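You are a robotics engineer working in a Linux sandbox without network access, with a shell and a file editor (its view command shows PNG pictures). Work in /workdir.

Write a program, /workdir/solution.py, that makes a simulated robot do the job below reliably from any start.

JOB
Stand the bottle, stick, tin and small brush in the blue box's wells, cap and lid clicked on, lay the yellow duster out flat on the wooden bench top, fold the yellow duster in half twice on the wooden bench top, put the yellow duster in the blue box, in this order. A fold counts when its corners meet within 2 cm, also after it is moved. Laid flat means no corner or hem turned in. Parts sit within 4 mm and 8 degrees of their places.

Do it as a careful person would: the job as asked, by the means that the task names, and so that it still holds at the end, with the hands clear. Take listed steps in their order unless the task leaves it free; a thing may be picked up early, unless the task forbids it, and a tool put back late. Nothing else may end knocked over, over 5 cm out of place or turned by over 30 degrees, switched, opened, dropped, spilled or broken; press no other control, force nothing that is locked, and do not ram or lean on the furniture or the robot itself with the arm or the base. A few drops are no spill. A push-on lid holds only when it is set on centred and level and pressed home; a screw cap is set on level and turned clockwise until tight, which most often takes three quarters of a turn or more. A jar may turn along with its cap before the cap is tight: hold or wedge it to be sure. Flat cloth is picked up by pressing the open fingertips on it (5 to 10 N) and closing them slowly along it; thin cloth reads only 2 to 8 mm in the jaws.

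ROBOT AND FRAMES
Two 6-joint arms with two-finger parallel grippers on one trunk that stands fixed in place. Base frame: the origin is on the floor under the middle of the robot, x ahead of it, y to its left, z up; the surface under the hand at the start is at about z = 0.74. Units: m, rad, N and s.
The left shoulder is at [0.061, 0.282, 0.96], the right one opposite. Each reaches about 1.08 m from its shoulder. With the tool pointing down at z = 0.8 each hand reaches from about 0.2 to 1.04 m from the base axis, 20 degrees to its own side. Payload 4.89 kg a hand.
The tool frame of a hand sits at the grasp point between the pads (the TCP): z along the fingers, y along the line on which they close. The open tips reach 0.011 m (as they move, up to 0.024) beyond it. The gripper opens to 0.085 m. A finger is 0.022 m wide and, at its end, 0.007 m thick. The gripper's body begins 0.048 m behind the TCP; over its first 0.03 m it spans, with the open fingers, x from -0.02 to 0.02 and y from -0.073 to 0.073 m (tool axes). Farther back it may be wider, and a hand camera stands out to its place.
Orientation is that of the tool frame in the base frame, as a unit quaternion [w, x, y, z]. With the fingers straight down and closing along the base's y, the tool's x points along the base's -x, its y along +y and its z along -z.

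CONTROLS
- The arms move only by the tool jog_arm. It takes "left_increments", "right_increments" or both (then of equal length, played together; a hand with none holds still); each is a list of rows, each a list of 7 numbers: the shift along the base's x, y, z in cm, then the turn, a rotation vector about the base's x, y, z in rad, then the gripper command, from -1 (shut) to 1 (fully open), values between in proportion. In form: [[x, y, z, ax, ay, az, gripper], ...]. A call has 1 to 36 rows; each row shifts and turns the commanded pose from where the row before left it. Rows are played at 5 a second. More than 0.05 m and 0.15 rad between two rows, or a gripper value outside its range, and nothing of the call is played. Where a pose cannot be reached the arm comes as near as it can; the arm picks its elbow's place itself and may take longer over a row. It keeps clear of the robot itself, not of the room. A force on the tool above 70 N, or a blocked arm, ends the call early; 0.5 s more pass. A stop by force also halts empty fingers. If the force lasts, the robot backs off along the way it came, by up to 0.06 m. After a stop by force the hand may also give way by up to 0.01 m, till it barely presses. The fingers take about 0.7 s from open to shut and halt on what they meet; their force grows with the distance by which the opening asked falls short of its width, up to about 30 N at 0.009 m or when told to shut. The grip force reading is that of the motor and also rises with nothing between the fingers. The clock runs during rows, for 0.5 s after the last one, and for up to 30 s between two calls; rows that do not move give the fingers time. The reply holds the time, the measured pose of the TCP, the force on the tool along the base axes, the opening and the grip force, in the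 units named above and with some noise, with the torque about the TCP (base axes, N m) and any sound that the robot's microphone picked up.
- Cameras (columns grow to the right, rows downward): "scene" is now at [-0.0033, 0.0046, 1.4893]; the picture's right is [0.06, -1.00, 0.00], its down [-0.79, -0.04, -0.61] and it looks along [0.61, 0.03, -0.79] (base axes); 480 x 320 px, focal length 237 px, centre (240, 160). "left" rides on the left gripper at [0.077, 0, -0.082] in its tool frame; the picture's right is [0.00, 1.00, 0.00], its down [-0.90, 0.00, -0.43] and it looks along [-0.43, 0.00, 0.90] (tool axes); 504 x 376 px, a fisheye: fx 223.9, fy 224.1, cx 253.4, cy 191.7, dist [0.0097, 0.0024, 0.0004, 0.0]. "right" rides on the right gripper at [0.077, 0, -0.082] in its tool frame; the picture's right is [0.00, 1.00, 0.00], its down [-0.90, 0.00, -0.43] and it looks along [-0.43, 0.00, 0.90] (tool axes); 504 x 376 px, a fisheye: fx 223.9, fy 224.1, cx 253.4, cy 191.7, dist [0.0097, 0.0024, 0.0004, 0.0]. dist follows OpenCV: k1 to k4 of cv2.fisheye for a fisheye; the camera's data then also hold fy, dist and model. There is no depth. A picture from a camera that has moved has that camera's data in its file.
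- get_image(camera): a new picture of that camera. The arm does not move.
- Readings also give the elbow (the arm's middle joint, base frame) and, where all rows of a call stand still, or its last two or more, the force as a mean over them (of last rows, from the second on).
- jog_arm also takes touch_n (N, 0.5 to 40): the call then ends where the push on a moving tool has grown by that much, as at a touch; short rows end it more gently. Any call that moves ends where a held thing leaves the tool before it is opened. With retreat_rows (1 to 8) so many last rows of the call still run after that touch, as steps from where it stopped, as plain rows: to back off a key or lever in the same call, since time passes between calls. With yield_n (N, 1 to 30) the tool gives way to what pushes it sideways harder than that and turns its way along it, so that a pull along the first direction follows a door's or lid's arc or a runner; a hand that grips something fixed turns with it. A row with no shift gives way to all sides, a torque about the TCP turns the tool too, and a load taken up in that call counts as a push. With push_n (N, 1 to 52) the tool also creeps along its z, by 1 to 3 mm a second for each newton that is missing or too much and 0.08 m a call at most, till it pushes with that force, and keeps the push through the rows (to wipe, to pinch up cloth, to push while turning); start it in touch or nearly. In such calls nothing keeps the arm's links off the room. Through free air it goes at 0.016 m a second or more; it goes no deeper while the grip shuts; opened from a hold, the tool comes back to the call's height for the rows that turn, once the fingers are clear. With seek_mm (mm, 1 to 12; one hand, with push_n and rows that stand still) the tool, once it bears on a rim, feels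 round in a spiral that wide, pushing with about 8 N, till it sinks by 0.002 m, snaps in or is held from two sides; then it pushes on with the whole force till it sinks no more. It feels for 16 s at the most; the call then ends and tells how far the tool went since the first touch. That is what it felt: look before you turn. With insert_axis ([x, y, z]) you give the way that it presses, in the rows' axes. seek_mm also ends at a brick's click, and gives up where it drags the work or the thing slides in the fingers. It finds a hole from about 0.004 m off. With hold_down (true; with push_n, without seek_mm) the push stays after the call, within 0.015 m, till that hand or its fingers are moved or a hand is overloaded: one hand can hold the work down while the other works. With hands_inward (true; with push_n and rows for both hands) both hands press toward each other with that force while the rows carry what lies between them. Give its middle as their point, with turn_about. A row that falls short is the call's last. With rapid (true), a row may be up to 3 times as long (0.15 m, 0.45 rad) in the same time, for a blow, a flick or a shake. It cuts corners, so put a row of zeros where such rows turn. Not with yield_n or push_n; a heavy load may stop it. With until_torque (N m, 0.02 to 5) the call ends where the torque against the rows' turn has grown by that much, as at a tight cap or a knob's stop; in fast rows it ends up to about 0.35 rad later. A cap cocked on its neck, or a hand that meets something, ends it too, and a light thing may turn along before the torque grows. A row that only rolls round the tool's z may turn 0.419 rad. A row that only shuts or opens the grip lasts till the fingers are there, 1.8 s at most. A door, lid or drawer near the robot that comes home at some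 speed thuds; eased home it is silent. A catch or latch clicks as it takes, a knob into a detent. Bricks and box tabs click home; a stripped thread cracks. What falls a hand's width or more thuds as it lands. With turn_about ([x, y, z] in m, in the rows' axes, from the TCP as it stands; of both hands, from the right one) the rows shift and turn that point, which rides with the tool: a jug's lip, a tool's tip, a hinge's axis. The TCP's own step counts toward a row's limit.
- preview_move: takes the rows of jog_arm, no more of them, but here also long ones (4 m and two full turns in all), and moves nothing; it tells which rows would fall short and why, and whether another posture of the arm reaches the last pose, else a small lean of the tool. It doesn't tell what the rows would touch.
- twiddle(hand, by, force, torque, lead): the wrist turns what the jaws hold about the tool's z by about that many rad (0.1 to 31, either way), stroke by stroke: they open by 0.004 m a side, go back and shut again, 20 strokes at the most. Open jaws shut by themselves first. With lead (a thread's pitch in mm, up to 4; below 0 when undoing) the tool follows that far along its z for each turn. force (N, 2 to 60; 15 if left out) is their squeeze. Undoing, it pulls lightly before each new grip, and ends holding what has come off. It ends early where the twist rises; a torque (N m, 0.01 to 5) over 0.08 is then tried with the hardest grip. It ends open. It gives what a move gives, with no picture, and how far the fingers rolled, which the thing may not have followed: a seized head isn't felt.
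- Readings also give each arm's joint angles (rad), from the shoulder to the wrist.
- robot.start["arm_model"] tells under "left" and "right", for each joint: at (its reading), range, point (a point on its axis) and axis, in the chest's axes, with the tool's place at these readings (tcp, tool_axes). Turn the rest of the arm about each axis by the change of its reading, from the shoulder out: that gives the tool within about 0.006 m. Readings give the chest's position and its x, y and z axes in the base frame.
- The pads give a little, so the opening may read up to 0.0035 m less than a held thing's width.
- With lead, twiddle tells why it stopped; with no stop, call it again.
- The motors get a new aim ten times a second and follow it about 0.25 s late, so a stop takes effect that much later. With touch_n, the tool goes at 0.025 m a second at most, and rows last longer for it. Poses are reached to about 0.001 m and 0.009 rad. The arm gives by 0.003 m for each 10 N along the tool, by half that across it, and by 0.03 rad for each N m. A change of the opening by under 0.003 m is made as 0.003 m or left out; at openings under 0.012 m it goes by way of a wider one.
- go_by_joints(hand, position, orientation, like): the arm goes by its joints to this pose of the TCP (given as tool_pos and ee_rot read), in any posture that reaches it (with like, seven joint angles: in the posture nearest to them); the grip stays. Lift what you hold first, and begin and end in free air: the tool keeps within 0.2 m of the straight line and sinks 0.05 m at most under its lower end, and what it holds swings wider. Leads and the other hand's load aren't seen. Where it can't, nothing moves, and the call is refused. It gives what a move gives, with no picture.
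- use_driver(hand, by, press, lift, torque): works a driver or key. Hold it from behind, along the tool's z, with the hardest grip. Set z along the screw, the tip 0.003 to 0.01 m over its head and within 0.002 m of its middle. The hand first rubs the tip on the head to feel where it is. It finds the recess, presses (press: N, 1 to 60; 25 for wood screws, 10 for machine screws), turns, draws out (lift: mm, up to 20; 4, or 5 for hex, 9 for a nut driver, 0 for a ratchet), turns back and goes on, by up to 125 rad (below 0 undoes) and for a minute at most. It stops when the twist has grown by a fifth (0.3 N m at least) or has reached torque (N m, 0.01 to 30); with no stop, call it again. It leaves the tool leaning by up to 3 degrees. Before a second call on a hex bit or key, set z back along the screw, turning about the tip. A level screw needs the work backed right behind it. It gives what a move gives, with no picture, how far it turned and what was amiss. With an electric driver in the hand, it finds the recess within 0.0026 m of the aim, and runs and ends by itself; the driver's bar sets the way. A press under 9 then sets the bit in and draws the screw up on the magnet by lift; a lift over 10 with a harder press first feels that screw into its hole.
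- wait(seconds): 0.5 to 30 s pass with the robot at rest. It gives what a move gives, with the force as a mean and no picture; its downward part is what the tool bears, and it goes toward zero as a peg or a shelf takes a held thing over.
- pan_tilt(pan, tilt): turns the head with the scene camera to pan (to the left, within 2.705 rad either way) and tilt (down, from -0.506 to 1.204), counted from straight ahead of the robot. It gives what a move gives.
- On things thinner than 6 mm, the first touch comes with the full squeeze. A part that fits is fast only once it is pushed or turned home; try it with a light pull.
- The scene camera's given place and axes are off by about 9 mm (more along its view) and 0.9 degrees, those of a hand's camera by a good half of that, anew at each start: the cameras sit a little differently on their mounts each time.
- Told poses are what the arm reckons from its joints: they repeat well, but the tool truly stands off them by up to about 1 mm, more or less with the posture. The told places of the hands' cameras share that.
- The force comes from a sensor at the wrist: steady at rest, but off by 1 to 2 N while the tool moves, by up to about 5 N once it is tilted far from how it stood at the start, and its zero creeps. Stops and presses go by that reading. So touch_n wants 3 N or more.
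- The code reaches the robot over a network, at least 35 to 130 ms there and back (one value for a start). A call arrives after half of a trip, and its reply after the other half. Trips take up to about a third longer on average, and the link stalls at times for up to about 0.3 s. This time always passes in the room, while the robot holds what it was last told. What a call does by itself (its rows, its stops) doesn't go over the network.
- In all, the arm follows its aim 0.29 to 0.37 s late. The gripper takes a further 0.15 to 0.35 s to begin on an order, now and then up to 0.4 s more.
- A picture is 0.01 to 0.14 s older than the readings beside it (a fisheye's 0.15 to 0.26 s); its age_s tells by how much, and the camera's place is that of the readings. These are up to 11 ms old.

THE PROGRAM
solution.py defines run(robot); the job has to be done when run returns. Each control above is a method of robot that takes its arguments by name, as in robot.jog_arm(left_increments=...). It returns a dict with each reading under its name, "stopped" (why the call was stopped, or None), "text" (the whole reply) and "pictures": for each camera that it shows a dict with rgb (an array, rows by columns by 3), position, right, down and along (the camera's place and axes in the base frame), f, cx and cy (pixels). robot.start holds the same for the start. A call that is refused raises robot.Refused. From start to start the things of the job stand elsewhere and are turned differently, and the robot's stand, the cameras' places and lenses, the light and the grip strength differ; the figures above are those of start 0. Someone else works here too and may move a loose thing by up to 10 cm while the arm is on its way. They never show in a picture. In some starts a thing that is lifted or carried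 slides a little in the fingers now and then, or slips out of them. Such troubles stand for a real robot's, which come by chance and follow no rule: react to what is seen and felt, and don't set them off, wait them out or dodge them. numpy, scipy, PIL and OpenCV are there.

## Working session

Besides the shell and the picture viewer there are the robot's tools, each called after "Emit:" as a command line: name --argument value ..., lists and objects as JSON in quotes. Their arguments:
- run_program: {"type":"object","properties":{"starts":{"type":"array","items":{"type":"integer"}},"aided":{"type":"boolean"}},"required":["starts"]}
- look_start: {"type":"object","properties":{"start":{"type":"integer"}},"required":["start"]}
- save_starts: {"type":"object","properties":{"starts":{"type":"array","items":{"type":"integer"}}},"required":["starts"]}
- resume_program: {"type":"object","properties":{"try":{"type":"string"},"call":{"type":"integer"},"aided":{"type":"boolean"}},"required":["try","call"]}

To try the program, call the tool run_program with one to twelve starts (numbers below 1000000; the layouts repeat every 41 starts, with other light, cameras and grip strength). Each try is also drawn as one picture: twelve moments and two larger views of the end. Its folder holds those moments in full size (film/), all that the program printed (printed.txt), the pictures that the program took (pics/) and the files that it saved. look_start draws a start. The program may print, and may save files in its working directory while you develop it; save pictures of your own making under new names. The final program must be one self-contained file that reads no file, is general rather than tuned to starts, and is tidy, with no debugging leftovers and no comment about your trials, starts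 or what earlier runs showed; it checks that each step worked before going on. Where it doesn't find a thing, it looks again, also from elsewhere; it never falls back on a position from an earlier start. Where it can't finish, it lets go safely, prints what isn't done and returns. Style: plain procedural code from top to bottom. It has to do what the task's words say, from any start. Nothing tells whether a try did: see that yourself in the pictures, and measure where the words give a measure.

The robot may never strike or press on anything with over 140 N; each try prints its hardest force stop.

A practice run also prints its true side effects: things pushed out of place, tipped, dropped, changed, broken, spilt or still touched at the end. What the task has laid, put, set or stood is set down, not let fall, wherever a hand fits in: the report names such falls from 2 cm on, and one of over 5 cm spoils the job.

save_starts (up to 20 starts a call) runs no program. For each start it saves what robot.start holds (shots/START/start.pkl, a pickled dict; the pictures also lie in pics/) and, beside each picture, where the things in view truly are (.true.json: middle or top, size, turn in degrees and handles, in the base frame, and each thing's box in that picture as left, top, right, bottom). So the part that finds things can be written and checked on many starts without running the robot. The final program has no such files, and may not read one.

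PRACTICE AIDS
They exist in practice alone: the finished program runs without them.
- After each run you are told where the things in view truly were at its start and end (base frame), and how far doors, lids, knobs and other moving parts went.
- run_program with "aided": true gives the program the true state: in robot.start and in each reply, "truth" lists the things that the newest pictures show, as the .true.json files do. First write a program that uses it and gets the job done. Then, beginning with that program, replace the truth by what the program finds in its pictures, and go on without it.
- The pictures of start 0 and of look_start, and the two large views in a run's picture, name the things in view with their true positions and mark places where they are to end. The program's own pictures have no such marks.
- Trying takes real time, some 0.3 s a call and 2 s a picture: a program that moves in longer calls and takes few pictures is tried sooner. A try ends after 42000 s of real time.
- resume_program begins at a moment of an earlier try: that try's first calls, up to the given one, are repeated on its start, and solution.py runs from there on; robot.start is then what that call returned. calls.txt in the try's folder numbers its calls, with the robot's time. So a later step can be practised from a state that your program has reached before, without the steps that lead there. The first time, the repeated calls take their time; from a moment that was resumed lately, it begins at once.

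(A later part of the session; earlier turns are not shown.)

```bash
cd /workdir/dev; cat p4_hands.py p5_parts.py
```

```text
# ---------------------------------------------------------------- keeping clear and looking

def gripper_balls(position, yaw, lean, width):
    """Balls (x, y, z, radius) that cover the fingers, the gripper's body and the camera."""
    tip = tip_length(width)
    balls = [(x, side * (width / 2 + 0.004), tip - back, 0.004)
             for side in (-1, 1) for x in (-0.007, 0.007) for back in (0.004, 0.014, 0.026)]
    balls += [(0, side * (width / 2 + 0.014), tip - 0.045, 0.014) for side in (-1, 1)]
    balls += [(0, y, -0.068, 0.022) for y in (-0.05, -0.025, 0, 0.025, 0.05)]
    balls = np.array(balls + [(0, 0, -0.115, 0.042), (*CAMERA_AT, 0.028)])
    balls[:, :3] = position + attitude(yaw, lean).apply(balls[:, :3])
    return balls


def load_balls(hand, position, yaw, lean):
    """Small balls round the foot of the part that the hand holds."""
    if st.load[hand] is None:
        return np.zeros((0, 4))
    name, offset, turn = st.load[hand]
    points = position + attitude(yaw, lean).apply(offset + turn.apply(rim(PARTS[name].size, 0.0, 12)[0]))
    return np.c_[points, np.full(len(points), 0.002)]


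def posts(*leaving_out):
    """Upright cylinders (x, y, radius, top) that stand for all things on the bench."""
    box = grid_points(st.box, st.box_yaw, *np.subtract(BOX, 0.006), 0.0124).reshape(-1, 3)
    things = [np.c_[box[:, :2], np.zeros((len(box), 2)) + [0.007, TABLE + FOAM]]] * ("box" not in leaving_out)
    things += [[[*place[:2], np.linalg.norm(PARTS[name].size), place[2] + PARTS[name].height]]
               for name, (place, _) in st.places.items() if name not in leaving_out]
    things += [np.c_[points, np.zeros((len(points), 2)) + [0.003, top]]
               for name, (points, top) in st.patches.items() if name not in leaving_out]
    return np.concatenate(things + [np.zeros((1, 4))])


def clearance(balls, cylinders):
    aside = np.hypot(*(balls[:, None, :2] - cylinders[:, :2]).transpose(2, 0, 1)) - cylinders[:, 2]
    above = balls[:, 2:3] - cylinders[:, 3]
    return float(np.min(np.hypot(np.maximum(aside, 0), np.maximum(above, 0)) - balls[:, 3:]))


def settle(hand, position, yaw, lean=NO_LEAN, step=0.045, **options):
    """Go straight to a pose and make up for what is missing; returns why the move stopped, or None."""
    for _ in range(3):
        stopped = travel({hand: [(position, yaw, lean)]}, step, **options)
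        if stopped or np.linalg.norm(tool_position(hand) - position) < 0.0006:
            return stopped
    if np.linalg.norm(tool_position(hand) - position) > 0.004:
        raise Trouble("the %s hand did not get to %s" % (hand, np.round(position, 2)))
    return None


def way_over(hand, position, yaw, lean):
    """A path to this pose that passes over the things on the bench, but no higher than it must."""
    start, (start_yaw, start_lean) = tool_position(hand), yaw_and_lean(tool_rotation(hand))
    ends = np.array([np.r_[start, unwound(hand, start, start_yaw), start_lean],
                     np.r_[position, unwound(hand, position, yaw), lean]])
    cylinders = posts(st.load[hand] and st.load[hand][0])
    for z in np.arange(min(*ends[:, 2], 1.04), 1.05, 0.01):
        ends[:, 2] = np.maximum(ends[:, 2], z)
        poses = [(p[:3], p[3], p[4:]) for p in np.linspace(*ends, 4 + int(flat_distance(start, position) / 0.02))]
        if all(clearance(np.r_[gripper_balls(*p, opening(hand)), load_balls(hand, *p)], cylinders) > 0.012
               for p in poses):
            break
    return [poses[0], poses[-1], (position, yaw, lean)]


def park(hand):
    if np.linalg.norm(tool_position(hand) - PARK[hand]) > 0.02:
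        for _ in range(2):
            travel({hand: way_over(hand, PARK[hand], 0.0, NO_LEAN)})
            if np.linalg.norm(tool_position(hand) - PARK[hand]) < 0.02:
                break


def approach(hand, position, yaw, lean=NO_LEAN, step=0.045):
    """Bring one hand to a pose in free air."""
    stopped = travel({hand: way_over(hand, position, yaw, lean)}, step)
    if not stopped and np.linalg.norm(tool_position(hand) - position) > 0.002:
        stopped = settle(hand, position, yaw, lean, step)
    if stopped:
        raise Trouble(stopped)


def go(hand, position, yaw, lean=NO_LEAN, step=0.045):
    """Bring one hand to a pose in free air, with the other one out of its way."""
    park(HANDS[hand == "left"])
    approach(hand, position, yaw, lean, step)


def hand_view(hand, picture):
    """The view of a picture just taken; the open gripper in it tells how the camera sits."""
    if opening(hand) > 0.084 and len(st.mounts[hand]) < 5:
        st.mounts[hand].append(find_mount(make_view(picture, np.zeros(3), np.eye(3), np.zeros(6))))
    best = max(quality for _, quality in st.mounts[hand])
    mount = np.mean([mount for mount, quality in st.mounts[hand] if quality > 0.8 * best], 0)
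    axes = tool_rotation(hand).as_matrix()
    return make_view(picture, tool_position(hand) + axes @ CAMERA_AT, axes @ CAMERA_AXES, mount)


def look(hand):
    play({hand: still_rows(hand, 1)})
    return add_tints(hand_view(hand, st.robot.get_image(camera=hand)["pictures"][hand]), bench_points(0.015))


def shown_by_all(views, colour, points):
    """Which points have this colour in every view that shows them."""
    values = np.array([sample(likeness(view, colour), project(view, points), np.nan) for view in views])
    return np.any(values > 0.4, 0) & ~np.any(values < 0.15, 0)


def first_look():
    """Find the box and the bench top roughly, with the head's camera."""
    picture = st.robot.start["pictures"]["scene"]
    ahead = grid_points(np.array([0.7, 0.0, TABLE]), 0.0, 0.45, 0.5, 0.015)
    for pan in (0.0, 0.5, -0.5, None):
        axes = np.array([picture["right"], picture["down"], picture["along"]]).T
        view = add_tints(make_view(picture, np.array(picture["position"]), axes, np.zeros(6)), ahead)
        if find_box([view], ahead):
            add_tints(view, grid_points(st.box, st.box_yaw, 0.3, 0.3, 0.01))
            if find_bench([view], in_box(-0.3, -BENCH_WIDTH / 2, 0.0), st.box_yaw, 0.3):
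                return
        if pan is not None:
            travel({hand: [(PARK[hand], 0.0, NO_LEAN)] for hand in HANDS})
            keep(st.robot.pan_tilt(pan=pan, tilt=0.9))
            picture = st.robot.get_image(camera="scene")["pictures"]["scene"]
    raise Trouble("the blue box on its bench was not found")


def look_round():
    """Pictures of the work place from above; each round is taken from slightly other places."""
    views = []
    aside = 0.03 * heading(2.4 * st.rounds) * (st.rounds > 0)
    st.rounds += 1
    for hand, u, v in LOOKOUTS:
        position = on_bench(u, v, 1.02) + aside
        lean = least_lean(hand, position, st.bench_yaw, most=0.5)
        if lean is not None:
            st.grip[hand] = 1.0
            go(hand, position, st.bench_yaw, lean)
            views.append(look(hand))
    return views


def survey():
    """Find the bench, the box, the duster and the parts that are still loose; returns the views."""
    views = look_round()
    if st.rounds == 1:
        find_bench(views, st.bench_corner, st.bench_yaw, 0.06)
    if not find_box(views, bench_points(0.012)):
        raise Trouble("the blue box was not found")
    fit_box(min(views, key=lambda view: np.linalg.norm(view.position - st.box)))
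    places = on_ground(bench_points(0.004).reshape(-1, 3))
    st.places = {name: (seat(name), st.box_yaw) for name in st.done}
    for name in ("stick", "cap", "tin", "brush", "lid", "bottle"):
        if name not in st.done:
            taken = [place for place, _ in st.places.values()] + st.mistakes[name][-2:]
            free = np.all([np.hypot(*(places - place)[:, :2].T) > 0.024 for place in taken + [np.zeros(3)]], 0)
            place, yaw, score = find_part(views, name, places[free])
            if score > 0.12:
                st.places[name] = place, yaw
    points = bench_points(0.006).reshape(-1, 3) + 0.02 * UP
    green = points[shown_by_all(views, GREEN, points)]
    if "cap" in st.places:
        green = green[np.hypot(*(green - st.places["cap"][0])[:, :2].T) > 0.035]
    st.patches = {"duster": (points[shown_by_all(views, YELLOW, points)][:, :2], TABLE + 0.055),
                  "tray": (green[:, :2], TABLE + 0.026)}
    return views


# ---------------------------------------------------------------- the parts

def grip_width(name, turn):
    """The width of a part between jaws whose yaw is turned by this much from the part's own."""
    size = PARTS[name].size
    return 2 * (size[int(abs(math.cos(turn)) > 0.7)] if np.ndim(size) else size)


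def grasp_pose(name, place, yaw, tilt, width):
    """The pose that holds an upright part, the fingers tilted about the line on which they close."""
    part, lean = PARTS[name], tilt * heading(yaw)[:2]
    contact = place + (part.height - part.depth + 0.006 * math.cos(tilt) + 0.011 * abs(math.sin(tilt))) * UP
    return contact - attitude(yaw, lean).apply([0, 0, tip_length(width) - 0.006]), yaw, lean


def room_for(hand, position, yaw, lean, width, cylinders):
    """The gripper's clearance in this pose, or None if the arm cannot come down to it from above."""
    if can_reach(hand, position, yaw, lean) and can_reach(hand, position + 0.08 * UP, yaw, lean):
        return clearance(gripper_balls(position, yaw, lean, width), cylinders)
    return None


def seat_yaws(name, turn):
    """The yaws in which a hand may set the part in, the best first."""
    if name == "brush":
        return [st.box_yaw + turn, st.box_yaw + turn + math.pi]
    return [st.box_yaw + side * (math.pi / 2 + off) for off in (0, 0.4, -0.4, 0.8, -0.8) for side in (1, -1)]


def seating_yaw(hand, name, turn, tilt):
    """The yaw in which the hand has most room to set the part in, or None."""
    width, cylinders = grip_width(name, turn), posts(name, "box", "duster", *PARTS[name].closes[:1])
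    rooms = [(room_for(hand, *grasp_pose(name, seat(name), yaw, tilt, width), width + 0.01, cylinders), yaw)
             for yaw in seat_yaws(name, turn)]
    rooms = [(min(room, 0.006), yaw) for room, yaw in rooms if room is not None and room > 0.001]
    return max(rooms, key=lambda option: option[0])[1] if rooms else None


def plan_grasp(name, *leaving_out):
    """The hand, its turn from the part's yaw and its tilt that take the part best and can also set it in."""
    place, part_yaw = st.places[name]
    cylinders, options = posts(name, *leaving_out), []
    cylinders = cylinders[np.hypot(*(cylinders[:, :2] - place[:2]).T) < 0.2]
    turns = np.arange(4) * math.pi / 2 if name == "brush" else np.arange(24) * math.pi / 12
    for tilt in sorted(np.arange(-8, 9) / 10, key=abs):
        if options and min(options)[0] < abs(tilt):
            break
        for hand in HANDS:
            for turn in turns:
                width = grip_width(name, turn)
                position, yaw, lean = grasp_pose(name, place, part_yaw + turn, tilt, width)
                room = room_for(hand, position, yaw, lean, width + 0.012, np.r_[cylinders, np.zeros((1, 4))])
                if room is not None and room > 0.0005 and seating_yaw(hand, name, turn, tilt) is not None:
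                    cost = (abs(tilt) + 25 * max(0.0, 0.012 - room) + 0.05 * (hand == "right") + 4 * (width - 0.02)
                            + 0.04 * abs(wrap(yaw - arm_heading(hand, position))))
                    options.append((cost - 4 * (grip_width(name, 0.0) - 0.02), hand, turn, tilt))
    return min(options)[1:] if options else None


def check_hold(hand, width):
    if not width - 0.007 < opening(hand) < width + 0.002:
        raise Trouble("the part is not in the %s hand" % hand)


def cloth_at_fingers(view, middle, yaw, width):
    """Whether the view shows the duster where the fingers would close on a low part."""
    if middle[2] > TABLE + 0.032:
        return False
    swept = [grid_points(middle + side * (width / 2 + 0.003) * heading(yaw + math.pi / 2), yaw, 0.012, 0.006, 0.003)
             for side in (-1, 1)]
    return any(np.nanmean(sample(likeness(view, YELLOW), project(view, points))) > 0.08 for points in swept)


def take(name):
    """Pick a part up; returns the hand, its turn from the part's yaw and its tilt."""
    plan, height = plan_grasp(name) or plan_grasp(name, "duster"), 0.05
    for _ in range(6):
        if plan is None:
            raise Trouble("there is no way to take hold of the %s" % name)
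        hand, turn, tilt = plan
        width = grip_width(name, turn)
        place, yaw = st.places[name]
        position, tool_yaw, lean = grasp_pose(name, place, yaw + turn, tilt, width)
        st.grip[hand] = grip_command(width + 0.012)
        go(hand, position + (PARTS[name].depth + height) * UP, tool_yaw, lean)
        view = look(hand)
        found = measure_part(view, name, place)
        if found is None:
            st.mistakes[name].append(place)
            raise Trouble("the %s is not where it was" % name)
        st.places[name] = found[0], yaw + wrap(found[1] - yaw, math.pi)
        if height < 0.05 and flat_distance(found[0], place) < 0.004:
            break
        if flat_distance(found[0], place) > 0.006:
            plan = plan_grasp(name) or plan_grasp(name, "duster")
        height = 0.022
    place, yaw = st.places[name]
    position, tool_yaw, lean = grasp_pose(name, place, yaw + turn, tilt, width)
    if cloth_at_fingers(view, place + (PARTS[name].height - PARTS[name].depth / 2) * UP, tool_yaw, width):
        pull_duster_from(place)
        raise Trouble("the duster lay on the %s" % name)
    settle(hand, at_height(position, tool_position(hand)[2]), tool_yaw, lean)
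    if settle(hand, position, tool_yaw, lean, 0.005, touch_n=8):
        raise Trouble("the fingers met something on their way to the %s" % name)
    set_jaws([hand], width - 0.002)
    play({hand: [[0.0] * 6 + [-1.0]] * 2})
    check_hold(hand, width)
    to_tool = tool_rotation(hand).inv()
    st.load[hand] = name, to_tool.apply(place - tool_position(hand)) * [1, 0, 1], to_tool * Rotation.from_euler("z", yaw)
    return hand, turn, tilt


def carrying_pose(hand, foot, yaw):
    """The pose of the hand in which its load stands upright at foot, with the hand at about this yaw."""
    _, offset, turn = st.load[hand]
    rotation = turn.inv()
    rotation = Rotation.from_euler("z", yaw - yaw_and_lean(rotation)[0]) * rotation
    return (foot - rotation.apply(offset), *yaw_and_lean(rotation))


def load_foot(hand):
    return tool_position(hand) + tool_rotation(hand).apply(st.load[hand][1])


def measure_load(hand, view):
    """See whether the part has slid or tipped between the fingers, and if so take it as it now sits."""
    name, _, turn = st.load[hand]
    before = tool_rotation(hand) * turn
    if name != "brush":
        before = before * Rotation.from_euler("z", bearing(turn.inv().apply([0, 1, 0])) - math.pi / 2)
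    across = np.abs((before.inv() * tool_rotation(hand)).apply([0, 1, 0]))[:2] > 0.7
    spans = [*np.where(across, 0.001, 0.01), 0.012, *(0.15 * across), 0]
    foot, rotation, quality = fit_part(view, name, load_foot(hand), before, spans)
    points = silhouette(PARTS[name].tiers, before.inv().apply(view.position - load_foot(hand)))[0]
    moved = project(view, foot + rotation.apply(points)) - project(view, load_foot(hand) + before.apply(points))
    if quality > 0.2 and np.linalg.norm(moved, axis=1).mean() > 4.5:
        to_tool = tool_rotation(hand).inv()
        st.load[hand] = name, to_tool.apply(foot - tool_position(hand)), to_tool * rotation


def find_seat(view, name):
    """Where the view shows that the part's foot belongs, or None."""
    part = PARTS[name]
    if part.well:
        found = fit_wells(view) or (find_box([view], grid_points(st.box, st.box_yaw, 0.13, 0.13, 0.01))
                                    and fit_box(view) and fit_wells(view))
        return seat(name) if found else None
    found = measure_part(view, part.closes[0], seat(part.closes[0]), FOAM - WELL_FLOOR)
    return found and found[0] + part.closes[1] * UP


def lower_load(hand, target, yaw, entry):
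    """Lower the load till it bears; returns how far its foot then is above the target."""
    settle(hand, *carrying_pose(hand, at_height(target, load_foot(hand)[2]), yaw))
    if not settle(hand, *carrying_pose(hand, target + (entry + 0.006) * UP, yaw), 0.005, touch_n=6):
        play({hand: [[0, 0, -0.2, 0, 0, 0, -1.0]] * int(entry / 0.002 + 7)}, touch_n=5)
    return load_foot(hand)[2] - target[2]


def release(hand, width):
    """Open the fingers a little and lift them off."""
    name = st.load[hand][0]
    st.places[name], st.load[hand] = (load_foot(hand), st.box_yaw), None
    set_jaws([hand], width + 0.01)
    play({hand: still_rows(hand, 2)})
    shift(hand, (PARTS[name].depth + 0.02) * UP, 0.02)


def set_in(hand, name, turn, tilt):
    """Carry the held part to its well, or onto the part that it closes, and let go of it there."""
    part, width = PARTS[name], grip_width(name, turn)
    entry = FOAM - WELL_FLOOR if part.well else PARTS[part.closes[0]].height - part.closes[1]
    for attempt in range(2):
        yaw = seating_yaw(hand, name, turn, tilt)
        if yaw is None:
            break
        hover = seat(name) + (entry + 0.03) * UP + (0.025 + np.max(part.size)) * heading(yaw)
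        cylinders = posts(name)
        while clearance(load_balls(hand, *carrying_pose(hand, hover, yaw)), cylinders) < 0.015:
            hover += 0.005 * UP
        go(hand, *carrying_pose(hand, hover, yaw), 0.03)
        check_hold(hand, width)
        view = look(hand)
        if attempt:
            measure_load(hand, view)
        target = find_seat(view, name)
        if target is None:
            break
        yaw += wrap(st.box_yaw + turn - yaw, math.pi) * (name == "brush")
        short = lower_load(hand, target, yaw, entry)
        check_hold(hand, width)
        if short > 0.005:
            play({hand: still_rows(hand, 30)}, push_n=8, seek_mm=4, insert_axis=[0, 0, -1])
            short = load_foot(hand)[2] - target[2]
        if short < 0.005 + 0.002 * bool(part.well):
            release(hand, width)
            return
        shift(hand, 0.02 * UP, 0.01)
    raise Trouble("the %s did not go in" % name)


def press_home(hand, name):
    """Press a cap or lid on with the shut fingertips, till it clicks."""
    top = st.places[name][0] + PARTS[name].height * UP
    yaw = seating_yaw(hand, name, 0.0, 0.0)
    st.grip[hand] = -1.0
    go(hand, top + (tip_length(0.0) + 0.02) * UP, yaw)
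    play({hand: still_rows(hand, 4)})
    settle(hand, top + (tip_length(0.0) + 0.005) * UP, yaw)
    play({hand: [[0, 0, -0.2, 0, 0, 0, -1.0]] * 10}, touch_n=4)
    for force in (30, 50):
        play({hand: still_rows(hand, 10)}, push_n=force)
        if any("snap" in line or "click" in line for line in st.heard):
            break
    shift(hand, 0.03 * UP, 0.015)
    if not any("snap" in line or "click" in line for line in st.heard):
        raise Trouble("the %s did not click on" % name)


def check_seated(hand, name):
    """Look at a part that has been set in."""
    yaw = tool_yaw(hand)
    st.grip[hand] = 1.0
    go(hand, at_height(seat(name) + 0.04 * heading(yaw), 0.9), yaw)
    found = measure_part(look(hand), name, seat(name), FOAM - WELL_FLOOR if PARTS[name].well else 0.0)
    if found is None or flat_distance(found[0], seat(name)) > 0.008:
        raise Trouble("the %s does not sit in its place" % name)
    st.places[name] = found


def free_spot(hand, suits):
    """The nearest spot of the bench top, and the hand's yaw there, at which there is room for its load."""
    cylinders, spots = posts(st.load[hand][0]), bench_points(0.02)[3:-3, 3:-3].reshape(-1, 3)
    for spot in sorted(spots, key=lambda spot: flat_distance(spot, tool_position(hand))):
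        if clearance(np.array([[*spot, 0.065]]), cylinders) > 0:
            for turn in (0.0, 0.8, -0.8, 1.6, -1.6, 2.4, -2.4, math.pi):
                room = room_for(hand, *carrying_pose(hand, spot, tool_yaw(hand) + turn), opening(hand) + 0.01, cylinders)
                if room is not None and room > 0.005 and suits(spot, turn):
                    return spot, tool_yaw(hand) + turn
    return None


def put_down(hand, suits=lambda spot, turn: True):
    """Set what the hand holds on a free spot of the bench top, or just open it if it holds nothing."""
    if st.load[hand] is not None and opening(hand) > 0.015:
        found = free_spot(hand, suits)
        if found:
            go(hand, *carrying_pose(hand, found[0] + 0.025 * UP, found[1]), 0.03)
            lower_load(hand, *found, 0.004)
        else:
            play({hand: [[0, 0, -0.4, 0, 0, 0, -1.0]] * 60}, touch_n=5)
        release(hand, opening(hand))
        return
    st.load[hand] = None
    if st.grip[hand] < -0.9:
        set_jaws([hand], opening(hand) + 0.012)
    if tool_position(hand)[2] < 0.9:
        shift(hand, 0.06 * UP, 0.02)


def see_toppled(views, name):
    """The place of a part that lies on its side and the yaw from its foot to its top, or None."""
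    pattern, yaws = toppled_pattern(name), np.arange(24) * math.pi / 12
    places = places_showing(views, PARTS[name].colour, on_ground(bench_points(0.004).reshape(-1, 3)), 0.02)
    place, yaw, score = best_place(views, pattern, places, yaws)
    if score < 0.3:
        return None
    hand = HANDS[int(bench_uv(place)[1] < 0.35)]
    st.grip[hand] = 1.0
    go(hand, *pose(hand, place + 0.14 * UP + 0.06 * heading(st.bench_yaw), st.bench_yaw))
    views = [look(hand)]
    place, yaw, _ = best_place(views, pattern, grid_points(place, 0.0, 0.036, 0.036, 0.003).reshape(-1, 3), yaws)
    place, yaw, score = best_place(views, pattern, grid_points(place, 0.0, 0.004, 0.004, 0.001).reshape(-1, 3),
                                   yaw + np.linspace(-0.15, 0.15, 7))
    return (place, yaw) if score > 0.45 else None


def toppled_grasp(name, place, yaw, to_stand):
    """A hand and its pose that take a lying part, or None; to stand it up, the fingers must point well towards its foot."""
    width, cylinders = 2 * np.max(PARTS[name].size), posts(name, "duster")
    for tilt in (0.8, 0.7, 0.9, 0.6, 1.0) if to_stand else sorted(np.arange(-9, 6) / 10, key=abs):
        lean = -tilt * heading(yaw)[:2]
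        contact = place + (0.004 + 0.006 * math.cos(tilt) + 0.011 * abs(math.sin(tilt))) * UP
        for facing in (yaw, yaw + math.pi):
            position = contact - attitude(facing, lean).apply([0, 0, tip_length(width) - 0.006])
            camera_above_foot = (position + attitude(facing, lean).apply(CAMERA_AT) - place) @ heading(yaw) + TOPPLED[name][0]
            for hand in HANDS:
                room = room_for(hand, position, facing, lean, width + 0.016, cylinders)
                if room is not None and room > 0.002 and (camera_above_foot > 0.04 or not to_stand):
                    return hand, position, facing, lean
    return None


def stand_up(name, place, yaw):
    """Take a lying part and stand it on the bench top; or first lay it where a hand can take it that way."""
    width, direct = 2 * np.max(PARTS[name].size), toppled_grasp(name, place, yaw, True)
    grasp = direct or toppled_grasp(name, place, yaw, False)
    if grasp is None:
        raise Trouble("there is no way to take hold of the lying %s" % name)
    hand, position, facing, lean = grasp
    st.grip[hand] = grip_command(width + 0.016)
    go(hand, position + 0.05 * UP, facing, lean)
    settle(hand, position, facing, lean, 0.005, touch_n=8)
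    set_jaws([hand], 0.0)
    check_hold(hand, width)
    foot, rotation = place, Rotation.from_euler("z", yaw)
    if direct:
        foot = place + np.min(PARTS[name].size) * UP - TOPPLED[name][0] * heading(yaw)
        rotation = Rotation.from_euler("zyz", [math.pi / 2, math.pi / 2, yaw])
    to_tool = tool_rotation(hand).inv()
    st.load[hand] = name, to_tool.apply(foot - tool_position(hand)) * [1, 0, 1], to_tool * rotation
    shift(hand, 0.08 * UP, 0.02)
    put_down(hand, lambda spot, turn: direct or toppled_grasp(name, spot, yaw + turn, True))


def pack_part(name):
    """Stand one part in its well, or click it onto the part that it closes."""
    for attempt in range(9):
        try:
            views = survey() if attempt or not st.rounds else None
            lying = attempt and name in TOPPLED and see_toppled(views, name)
            if lying:
                stand_up(name, *lying)
                continue
            if name not in st.places:
                raise Trouble("the %s was not found" % name)
            hand, turn, tilt = take(name)
            st.heard = []
            set_in(hand, name, turn, tilt)
            if not PARTS[name].well:
                press_home(hand, name)
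            check_seated(hand, name)
            st.done.append(name)
            return
        except Trouble as trouble:
            print("%s: %s" % (name, trouble))
            for hand in HANDS:
                put_down(hand)
    raise Trouble("the %s is not in the box" % name)
```

```bash
cd /workdir/dev; cat dbg.py dbg_cloth.py dbg_var.py dbg_v.py dbg_top.py dbg_skip.py; ls ../runs | tail -20
```

```text
# ---- development wrapper (never part of the final program)
import pickle as _pk, time as _tm
_LOG=[]; _T={}; _F=open('say.txt','w')
_print=print
def print(*a,**k):
    _print(*a,**k)
    if not k: _print(*a,file=_F,flush=True)
class _Spy:
    def __init__(s,r): s.r=r; s.start=r.start; s.Refused=r.Refused; s.n=0; s.note(r.start)
    def note(s,r):
        for t in r.get('truth') or []: _T[t['name']]=t
    def __getattr__(s,k):
        f=getattr(s.r,k)
        def g(**kw):
            r=f(**kw); s.note(r); s.n+=1
            if k=='get_image':
                h=kw['camera']; import inspect
                e=dict(call=s.n,tag='/'.join(x.function for x in inspect.stack(0)[1:5] if x.function not in('look','run','_run','<module>')),hand=h,pic=r['pictures'][h],truth=dict(_T),fresh=[t['name'] for t in r.get('truth') or []],
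                       st=_pk.loads(_pk.dumps({k:v for k,v in vars(st).items() if k not in('robot','reply')})))
                if h in HANDS: e.update(pos=tool_position(h),rot=tool_rotation(h).as_matrix(),opening=opening(h))
                _LOG.append(e)
            elif k!='preview_move':
                if r.get('stopped') and 'changed by as much' not in r['stopped']: print('  [%d] STOP'%s.n,r['stopped'][:90])
                if 'out of reach' in r['text']: print('  [%d] SHORT'%s.n,r['text'][r['text'].index('out of reach')-11:][:170].replace(', approached as far as the arm can','').replace('\n',' '))
                for l in r['text'].splitlines():
                    if l.startswith('heard') and 'snap' not in l: print('  [%d]'%s.n,l)
            return r
        return g
def say(*a): print('[%d %.0fs p%d]'%(st.robot.n,st.reply['time_s'],len(_LOG)-1),*[np.round(x,4).tolist() if isinstance(x,(np.ndarray,float)) else x for x in a],file=_F,flush=True)
def trace(name,show=lambda a,r:()):
    f=globals()[name]
    def g(*a,**k):
        r=f(*a,**k); say(name,*show(a,r)); return r
    globals()[name]=g
_TN={'bottle':'cleaner bottle','stick':'filler stick','tin':'wax tin','brush':'seam brush','cap':'bottle cap','lid':'tin lid'}
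def _err(n,p): return (1000*(np.array(p)-_T[_TN[n]]['centre'])[:2]).round(1) if _TN[n] in _T else None
_run=run
def run(robot):
    try: _run(_Spy(robot))
    finally: _pk.dump(_LOG,open('log.pkl','wb'))
def _mm(p): return ' '.join('%.0f'%(1000*x) for x in p)
def _C(): return np.array([[*bench_uv(np.array(c)),c[2]-TABLE] for c in _T['yellow duster']['own_corners']])
def _cs(tag='',cam='scene'):
    for c in ([cam] if isinstance(cam,str) else cam or []): st.robot.get_image(camera=c)
    d=_T.get('yellow duster')
    if d: say(tag,' | '.join(_mm(c) for c in _C()),'open',d['lies_open'])
def _tips(): return 'tips '+' / '.join(_mm([*tip_place(h),(tool_position(h)+tool_rotation(h).apply([0,0,0.0236]))[2]-TABLE])+' op %.1f F %s'%(1000*opening(h),np.round(st.reply[h+'_ft_force']).astype(int).tolist()) for h in HANDS)
def after(name,cam='scene',show=lambda a,r:''):
    f=globals()[name]
    def g(*a,**k):
        r=f(*a,**k); _cs('%s %s'%(name,show(a,r)),cam); return r
    globals()[name]=g
def before(name,cam='scene',show=lambda a:''):
    f=globals()[name]
    def g(*a,**k):
        _cs('pre-%s %s'%(name,show(a)),cam); return f(*a,**k)
    globals()[name]=g
after('see_duster',None)
trace('shape_of',lambda a,r:('sides',_mm(r.sides),'yaw %.1f'%math.degrees(r.yaw),'gap %.0f'%(1000*r.gap),'near',*[_mm(r.near[h])+',' for h in HANDS],'far',*[_mm(r.far[h])+',' for h in HANDS]))
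trace('pinch',lambda a,r:(a[0],_mm(bench_uv(a[1])),round(a[2]-st.bench_yaw,2),'op',opening(a[0])))
after('lift_and_stretch','scene',lambda a,r:'%.3f'%r)
after('clamp_edge','left',lambda a,r:_tips())
_lg=let_go
def let_go(hands,width=0.05):
    if width>0.06: _cs('pre-release '+_tips(),'left')
    _lg(hands,width)
trace('see_corner',lambda a,r:(a[0],_mm(a[1]),'->',_mm(r)))
_ld=lead
def lead(paths,step=0.03):
    import inspect
    if inspect.stack(0)[1].function=='put_in_box':
        _ld({h:paths[h][:5] for h in paths},step); _cs('hanging '+_tips(),'left')
        _ld({h:paths[h][5:] for h in paths},step); _cs('pre-release '+_tips(),'left')
    else: _ld(paths,step)
def _spread():
    C=_C(); return round(1000*max(np.linalg.norm(a-b) for a in C for b in C))
_ck=check_folded
def check_folded(shape,length,width):
    C=_C(); d=np.sort([np.linalg.norm(C[i]-C[j]) for i in range(4) for j in range(i)])
    print('F1 pairs %s'%_mm(d[:2]) if width>0.2 else '%s spread %s'%('BOX' if C[:,1].max()<0.3 else 'F2',_mm(d[-1:])),'seen',_mm([*shape.sides,shape.gap]))
    return _ck(shape,length,width)

_STARTS={(0.6, 0.29, 1.0, 0.55, -0.25, 0.98): 0, (0.57, 0.18, 1.07, 0.67, -0.4, 1.0): 1, (0.52, 0.2, 1.01, 0.54, -0.15, 1.04): 2, (0.6, 0.26, 0.99, 0.58, -0.31, 1.04): 3, (0.51, 0.22, 1.05, 0.58, -0.34, 1.06): 4, (0.54, 0.13, 1.06, 0.54, -0.29, 1.04): 5, (0.66, 0.26, 1.04, 0.69, -0.39, 1.02): 6, (0.52, 0.2, 1.04, 0.64, -0.22, 1.04): 7, (0.53, 0.17, 1.0, 0.52, -0.2, 1.06): 8, (0.53, 0.18, 1.06, 0.63, -0.21, 1.03): 9, (0.67, 0.33, 1.0, 0.54, -0.14, 1.05): 10, (0.53, 0.19, 1.08, 0.64, -0.26, 1.01): 11, (0.62, 0.16, 1.08, 0.55, -0.3, 1.01): 12, (0.61, 0.23, 1.04, 0.67, -0.36, 1.04): 13, (0.58, 0.15, 1.01, 0.59, -0.28, 0.99): 14, (0.65, 0.23, 1.05, 0.57, -0.28, 1.05): 15, (0.51, 0.23, 1.03, 0.67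, -0.32, 1.01): 16, (0.56, 0.27, 1.07, 0.54, -0.15, 1.04): 17, (0.64, 0.21, 1.05, 0.55, -0.32, 1.05): 18, (0.58, 0.25, 1.08, 0.6, -0.2, 0.99): 19, (0.6, 0.16, 1.04, 0.6, -0.27, 1.04): 20, (0.51, 0.22, 1.06, 0.68, -0.23, 1.01): 21, (0.57, 0.25, 1.07, 0.66, -0.34, 1.01): 22, (0.67, 0.36, 1.03, 0.7, -0.26, 1.02): 23, (0.65, 0.25, 1.02, 0.71, -0.35, 1.03): 24, (0.48, 0.41, 1.06, 0.67, -0.19, 1.03): 25, (0.64, 0.23, 1.06, 0.5, -0.26, 1.06): 26, (0.58, 0.25, 1.05, 0.6, -0.22, 1.03): 27, (0.56, 0.25, 1.07, 0.51, -0.22, 1.07): 28, (0.63, 0.28, 0.98, 0.67, -0.25, 1.05): 29, (0.61, 0.22, 1.0, 0.63, -0.27, 1.03): 30, (0.61, 0.15, 1.08, 0.52, -0.32, 1.04): 31, (0.61, 0.26, 1.09, 0.63, -0.24, 1.03): 32, (0.53, 0.19, 1.06, 0.58, -0.19, 1.06): 33, (0.65, 0.4, 1.07, 0.55, -0.13, 1.03): 34, (0.56, 0.34, 1.04, 0.57, -0.24, 1.06): 35, (0.6, 0.24, 1.08, 0.71, -0.29, 1.01): 36, (0.71, 0.28, 1.0, 0.53, -0.19, 1.03): 37, (0.53, 0.18, 1.04, 0.54, -0.29, 0.99): 38, (0.55, 0.1, 0.98, 0.67, -0.41, 1.01): 39, (0.65, 0.27, 1.05, 0.51, -0.24, 1.08): 40, (0.53, 0.19, 0.99, 0.59, -0.3, 1.05): 41, (0.54, 0.17, 1.07, 0.62, -0.31, 1.06): 42, (0.52, 0.2, 1.08, 0.69, -0.25, 1.0): 43}
VARIANT=0; START=-1; TCAP=1e9
_run1=_run
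def _run(robot):
    global START,VARIANT
    k=np.r_[robot.start['left_tool_pos'],robot.start['right_tool_pos']]
    START=_STARTS[min(_STARTS,key=lambda x:np.abs(x-k).max())]
    VARIANT=_VAR.get(START,0); _print('start',START,'variant',VARIANT,file=_F)
    try: _run1(robot)
    except _Cap: print('time cap')
class _Cap(Exception): pass
_sd=see_duster
def see_duster(*a,**k):
    r=_sd(*a,**k)
    if st.reply['time_s']>TCAP: raise _Cap()
    return r
TCAP=1050; _VAR=dict(zip([0,1,2,3,5,10,13,18,26,32,39,40],['bottle','stick','brush']*4))
_pp=pack_part
def pack_part(name):
    if name in _VAR.get(START,''):
        if not st.rounds: survey()
        place,yaw=st.places[name]; part=PARTS[name]; rng=np.random.default_rng(START+len(name)); cyl=posts(name); done=False
        for d in (yaw+math.pi/2+math.pi*rng.permutation(2) if name=='brush' else rng.uniform(0,6.28,40)):
            r=np.min(part.size); z=min(part.height-0.006,0.066)
            if name!='brush' and clearance(np.array([[*(place+k*heading(d)+0.01*UP),0.03] for k in (0.03,0.03+part.height/2,0.02+part.height)]),cyl)<0: continue
            a=place+(z+tip_length(0))*UP-(r+0.016)*heading(d); b=a+(0.009+2.2*r)*heading(d)
            for hand in HANDS:
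                for y in (d+math.pi/2,d-math.pi/2):
                    l=least_lean(hand,b,y,most=0.5)
                    if done or l is None: continue
                    off=-attitude(y,l).apply([0,0,tip_length(0)])-tip_length(0)*UP
                    if not (can_reach(hand,a+off,y,l) and can_reach(hand,a+off+0.06*UP,y,l)): continue
                    st.grip[hand]=-1.0; go(hand,a+off+0.06*UP,y,l); settle(hand,a+off,y,l,0.02); travel({hand:[(b+off,y,l)]},0.03 if name=='brush' else 0.01); shift(hand,0.09*UP); done=True
        st.robot.get_image(camera='scene'); print('toppled',name,done,_T[_TN[name]].get('tilt'))
    _pp(name)
trace('see_toppled',lambda a,r:(a[1],r and (_err(a[1],r[0]),round(math.degrees(r[1]))),_T[_TN[a[1]]]))
_su=stand_up
def stand_up(name,*a):
    _su(name,*a); st.robot.get_image(camera='scene'); print('stood',name,'tilt',_T[_TN[name]].get('tilt'))
# resume after the parts phase
def _run(robot):
    robot.start=dict(robot.start); begin(robot)
    st.grip={h:grip_command(opening(h)) for h in HANDS}
    robot.start['pictures']=robot.get_image(camera='scene')['pictures']
    first_look(); st.done=list(PARTS); survey()
    try: lay_out()
    except Trouble as t: print('Not done',t)
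047_start18
047_start2
047_start26
047_start3
047_start32
047_start39
047_start40
047_start5
048_start0
048_start1
048_start10
048_start13
048_start18
048_start2
048_start26
048_start3
048_start32
048_start39
048_start40
048_start5
```

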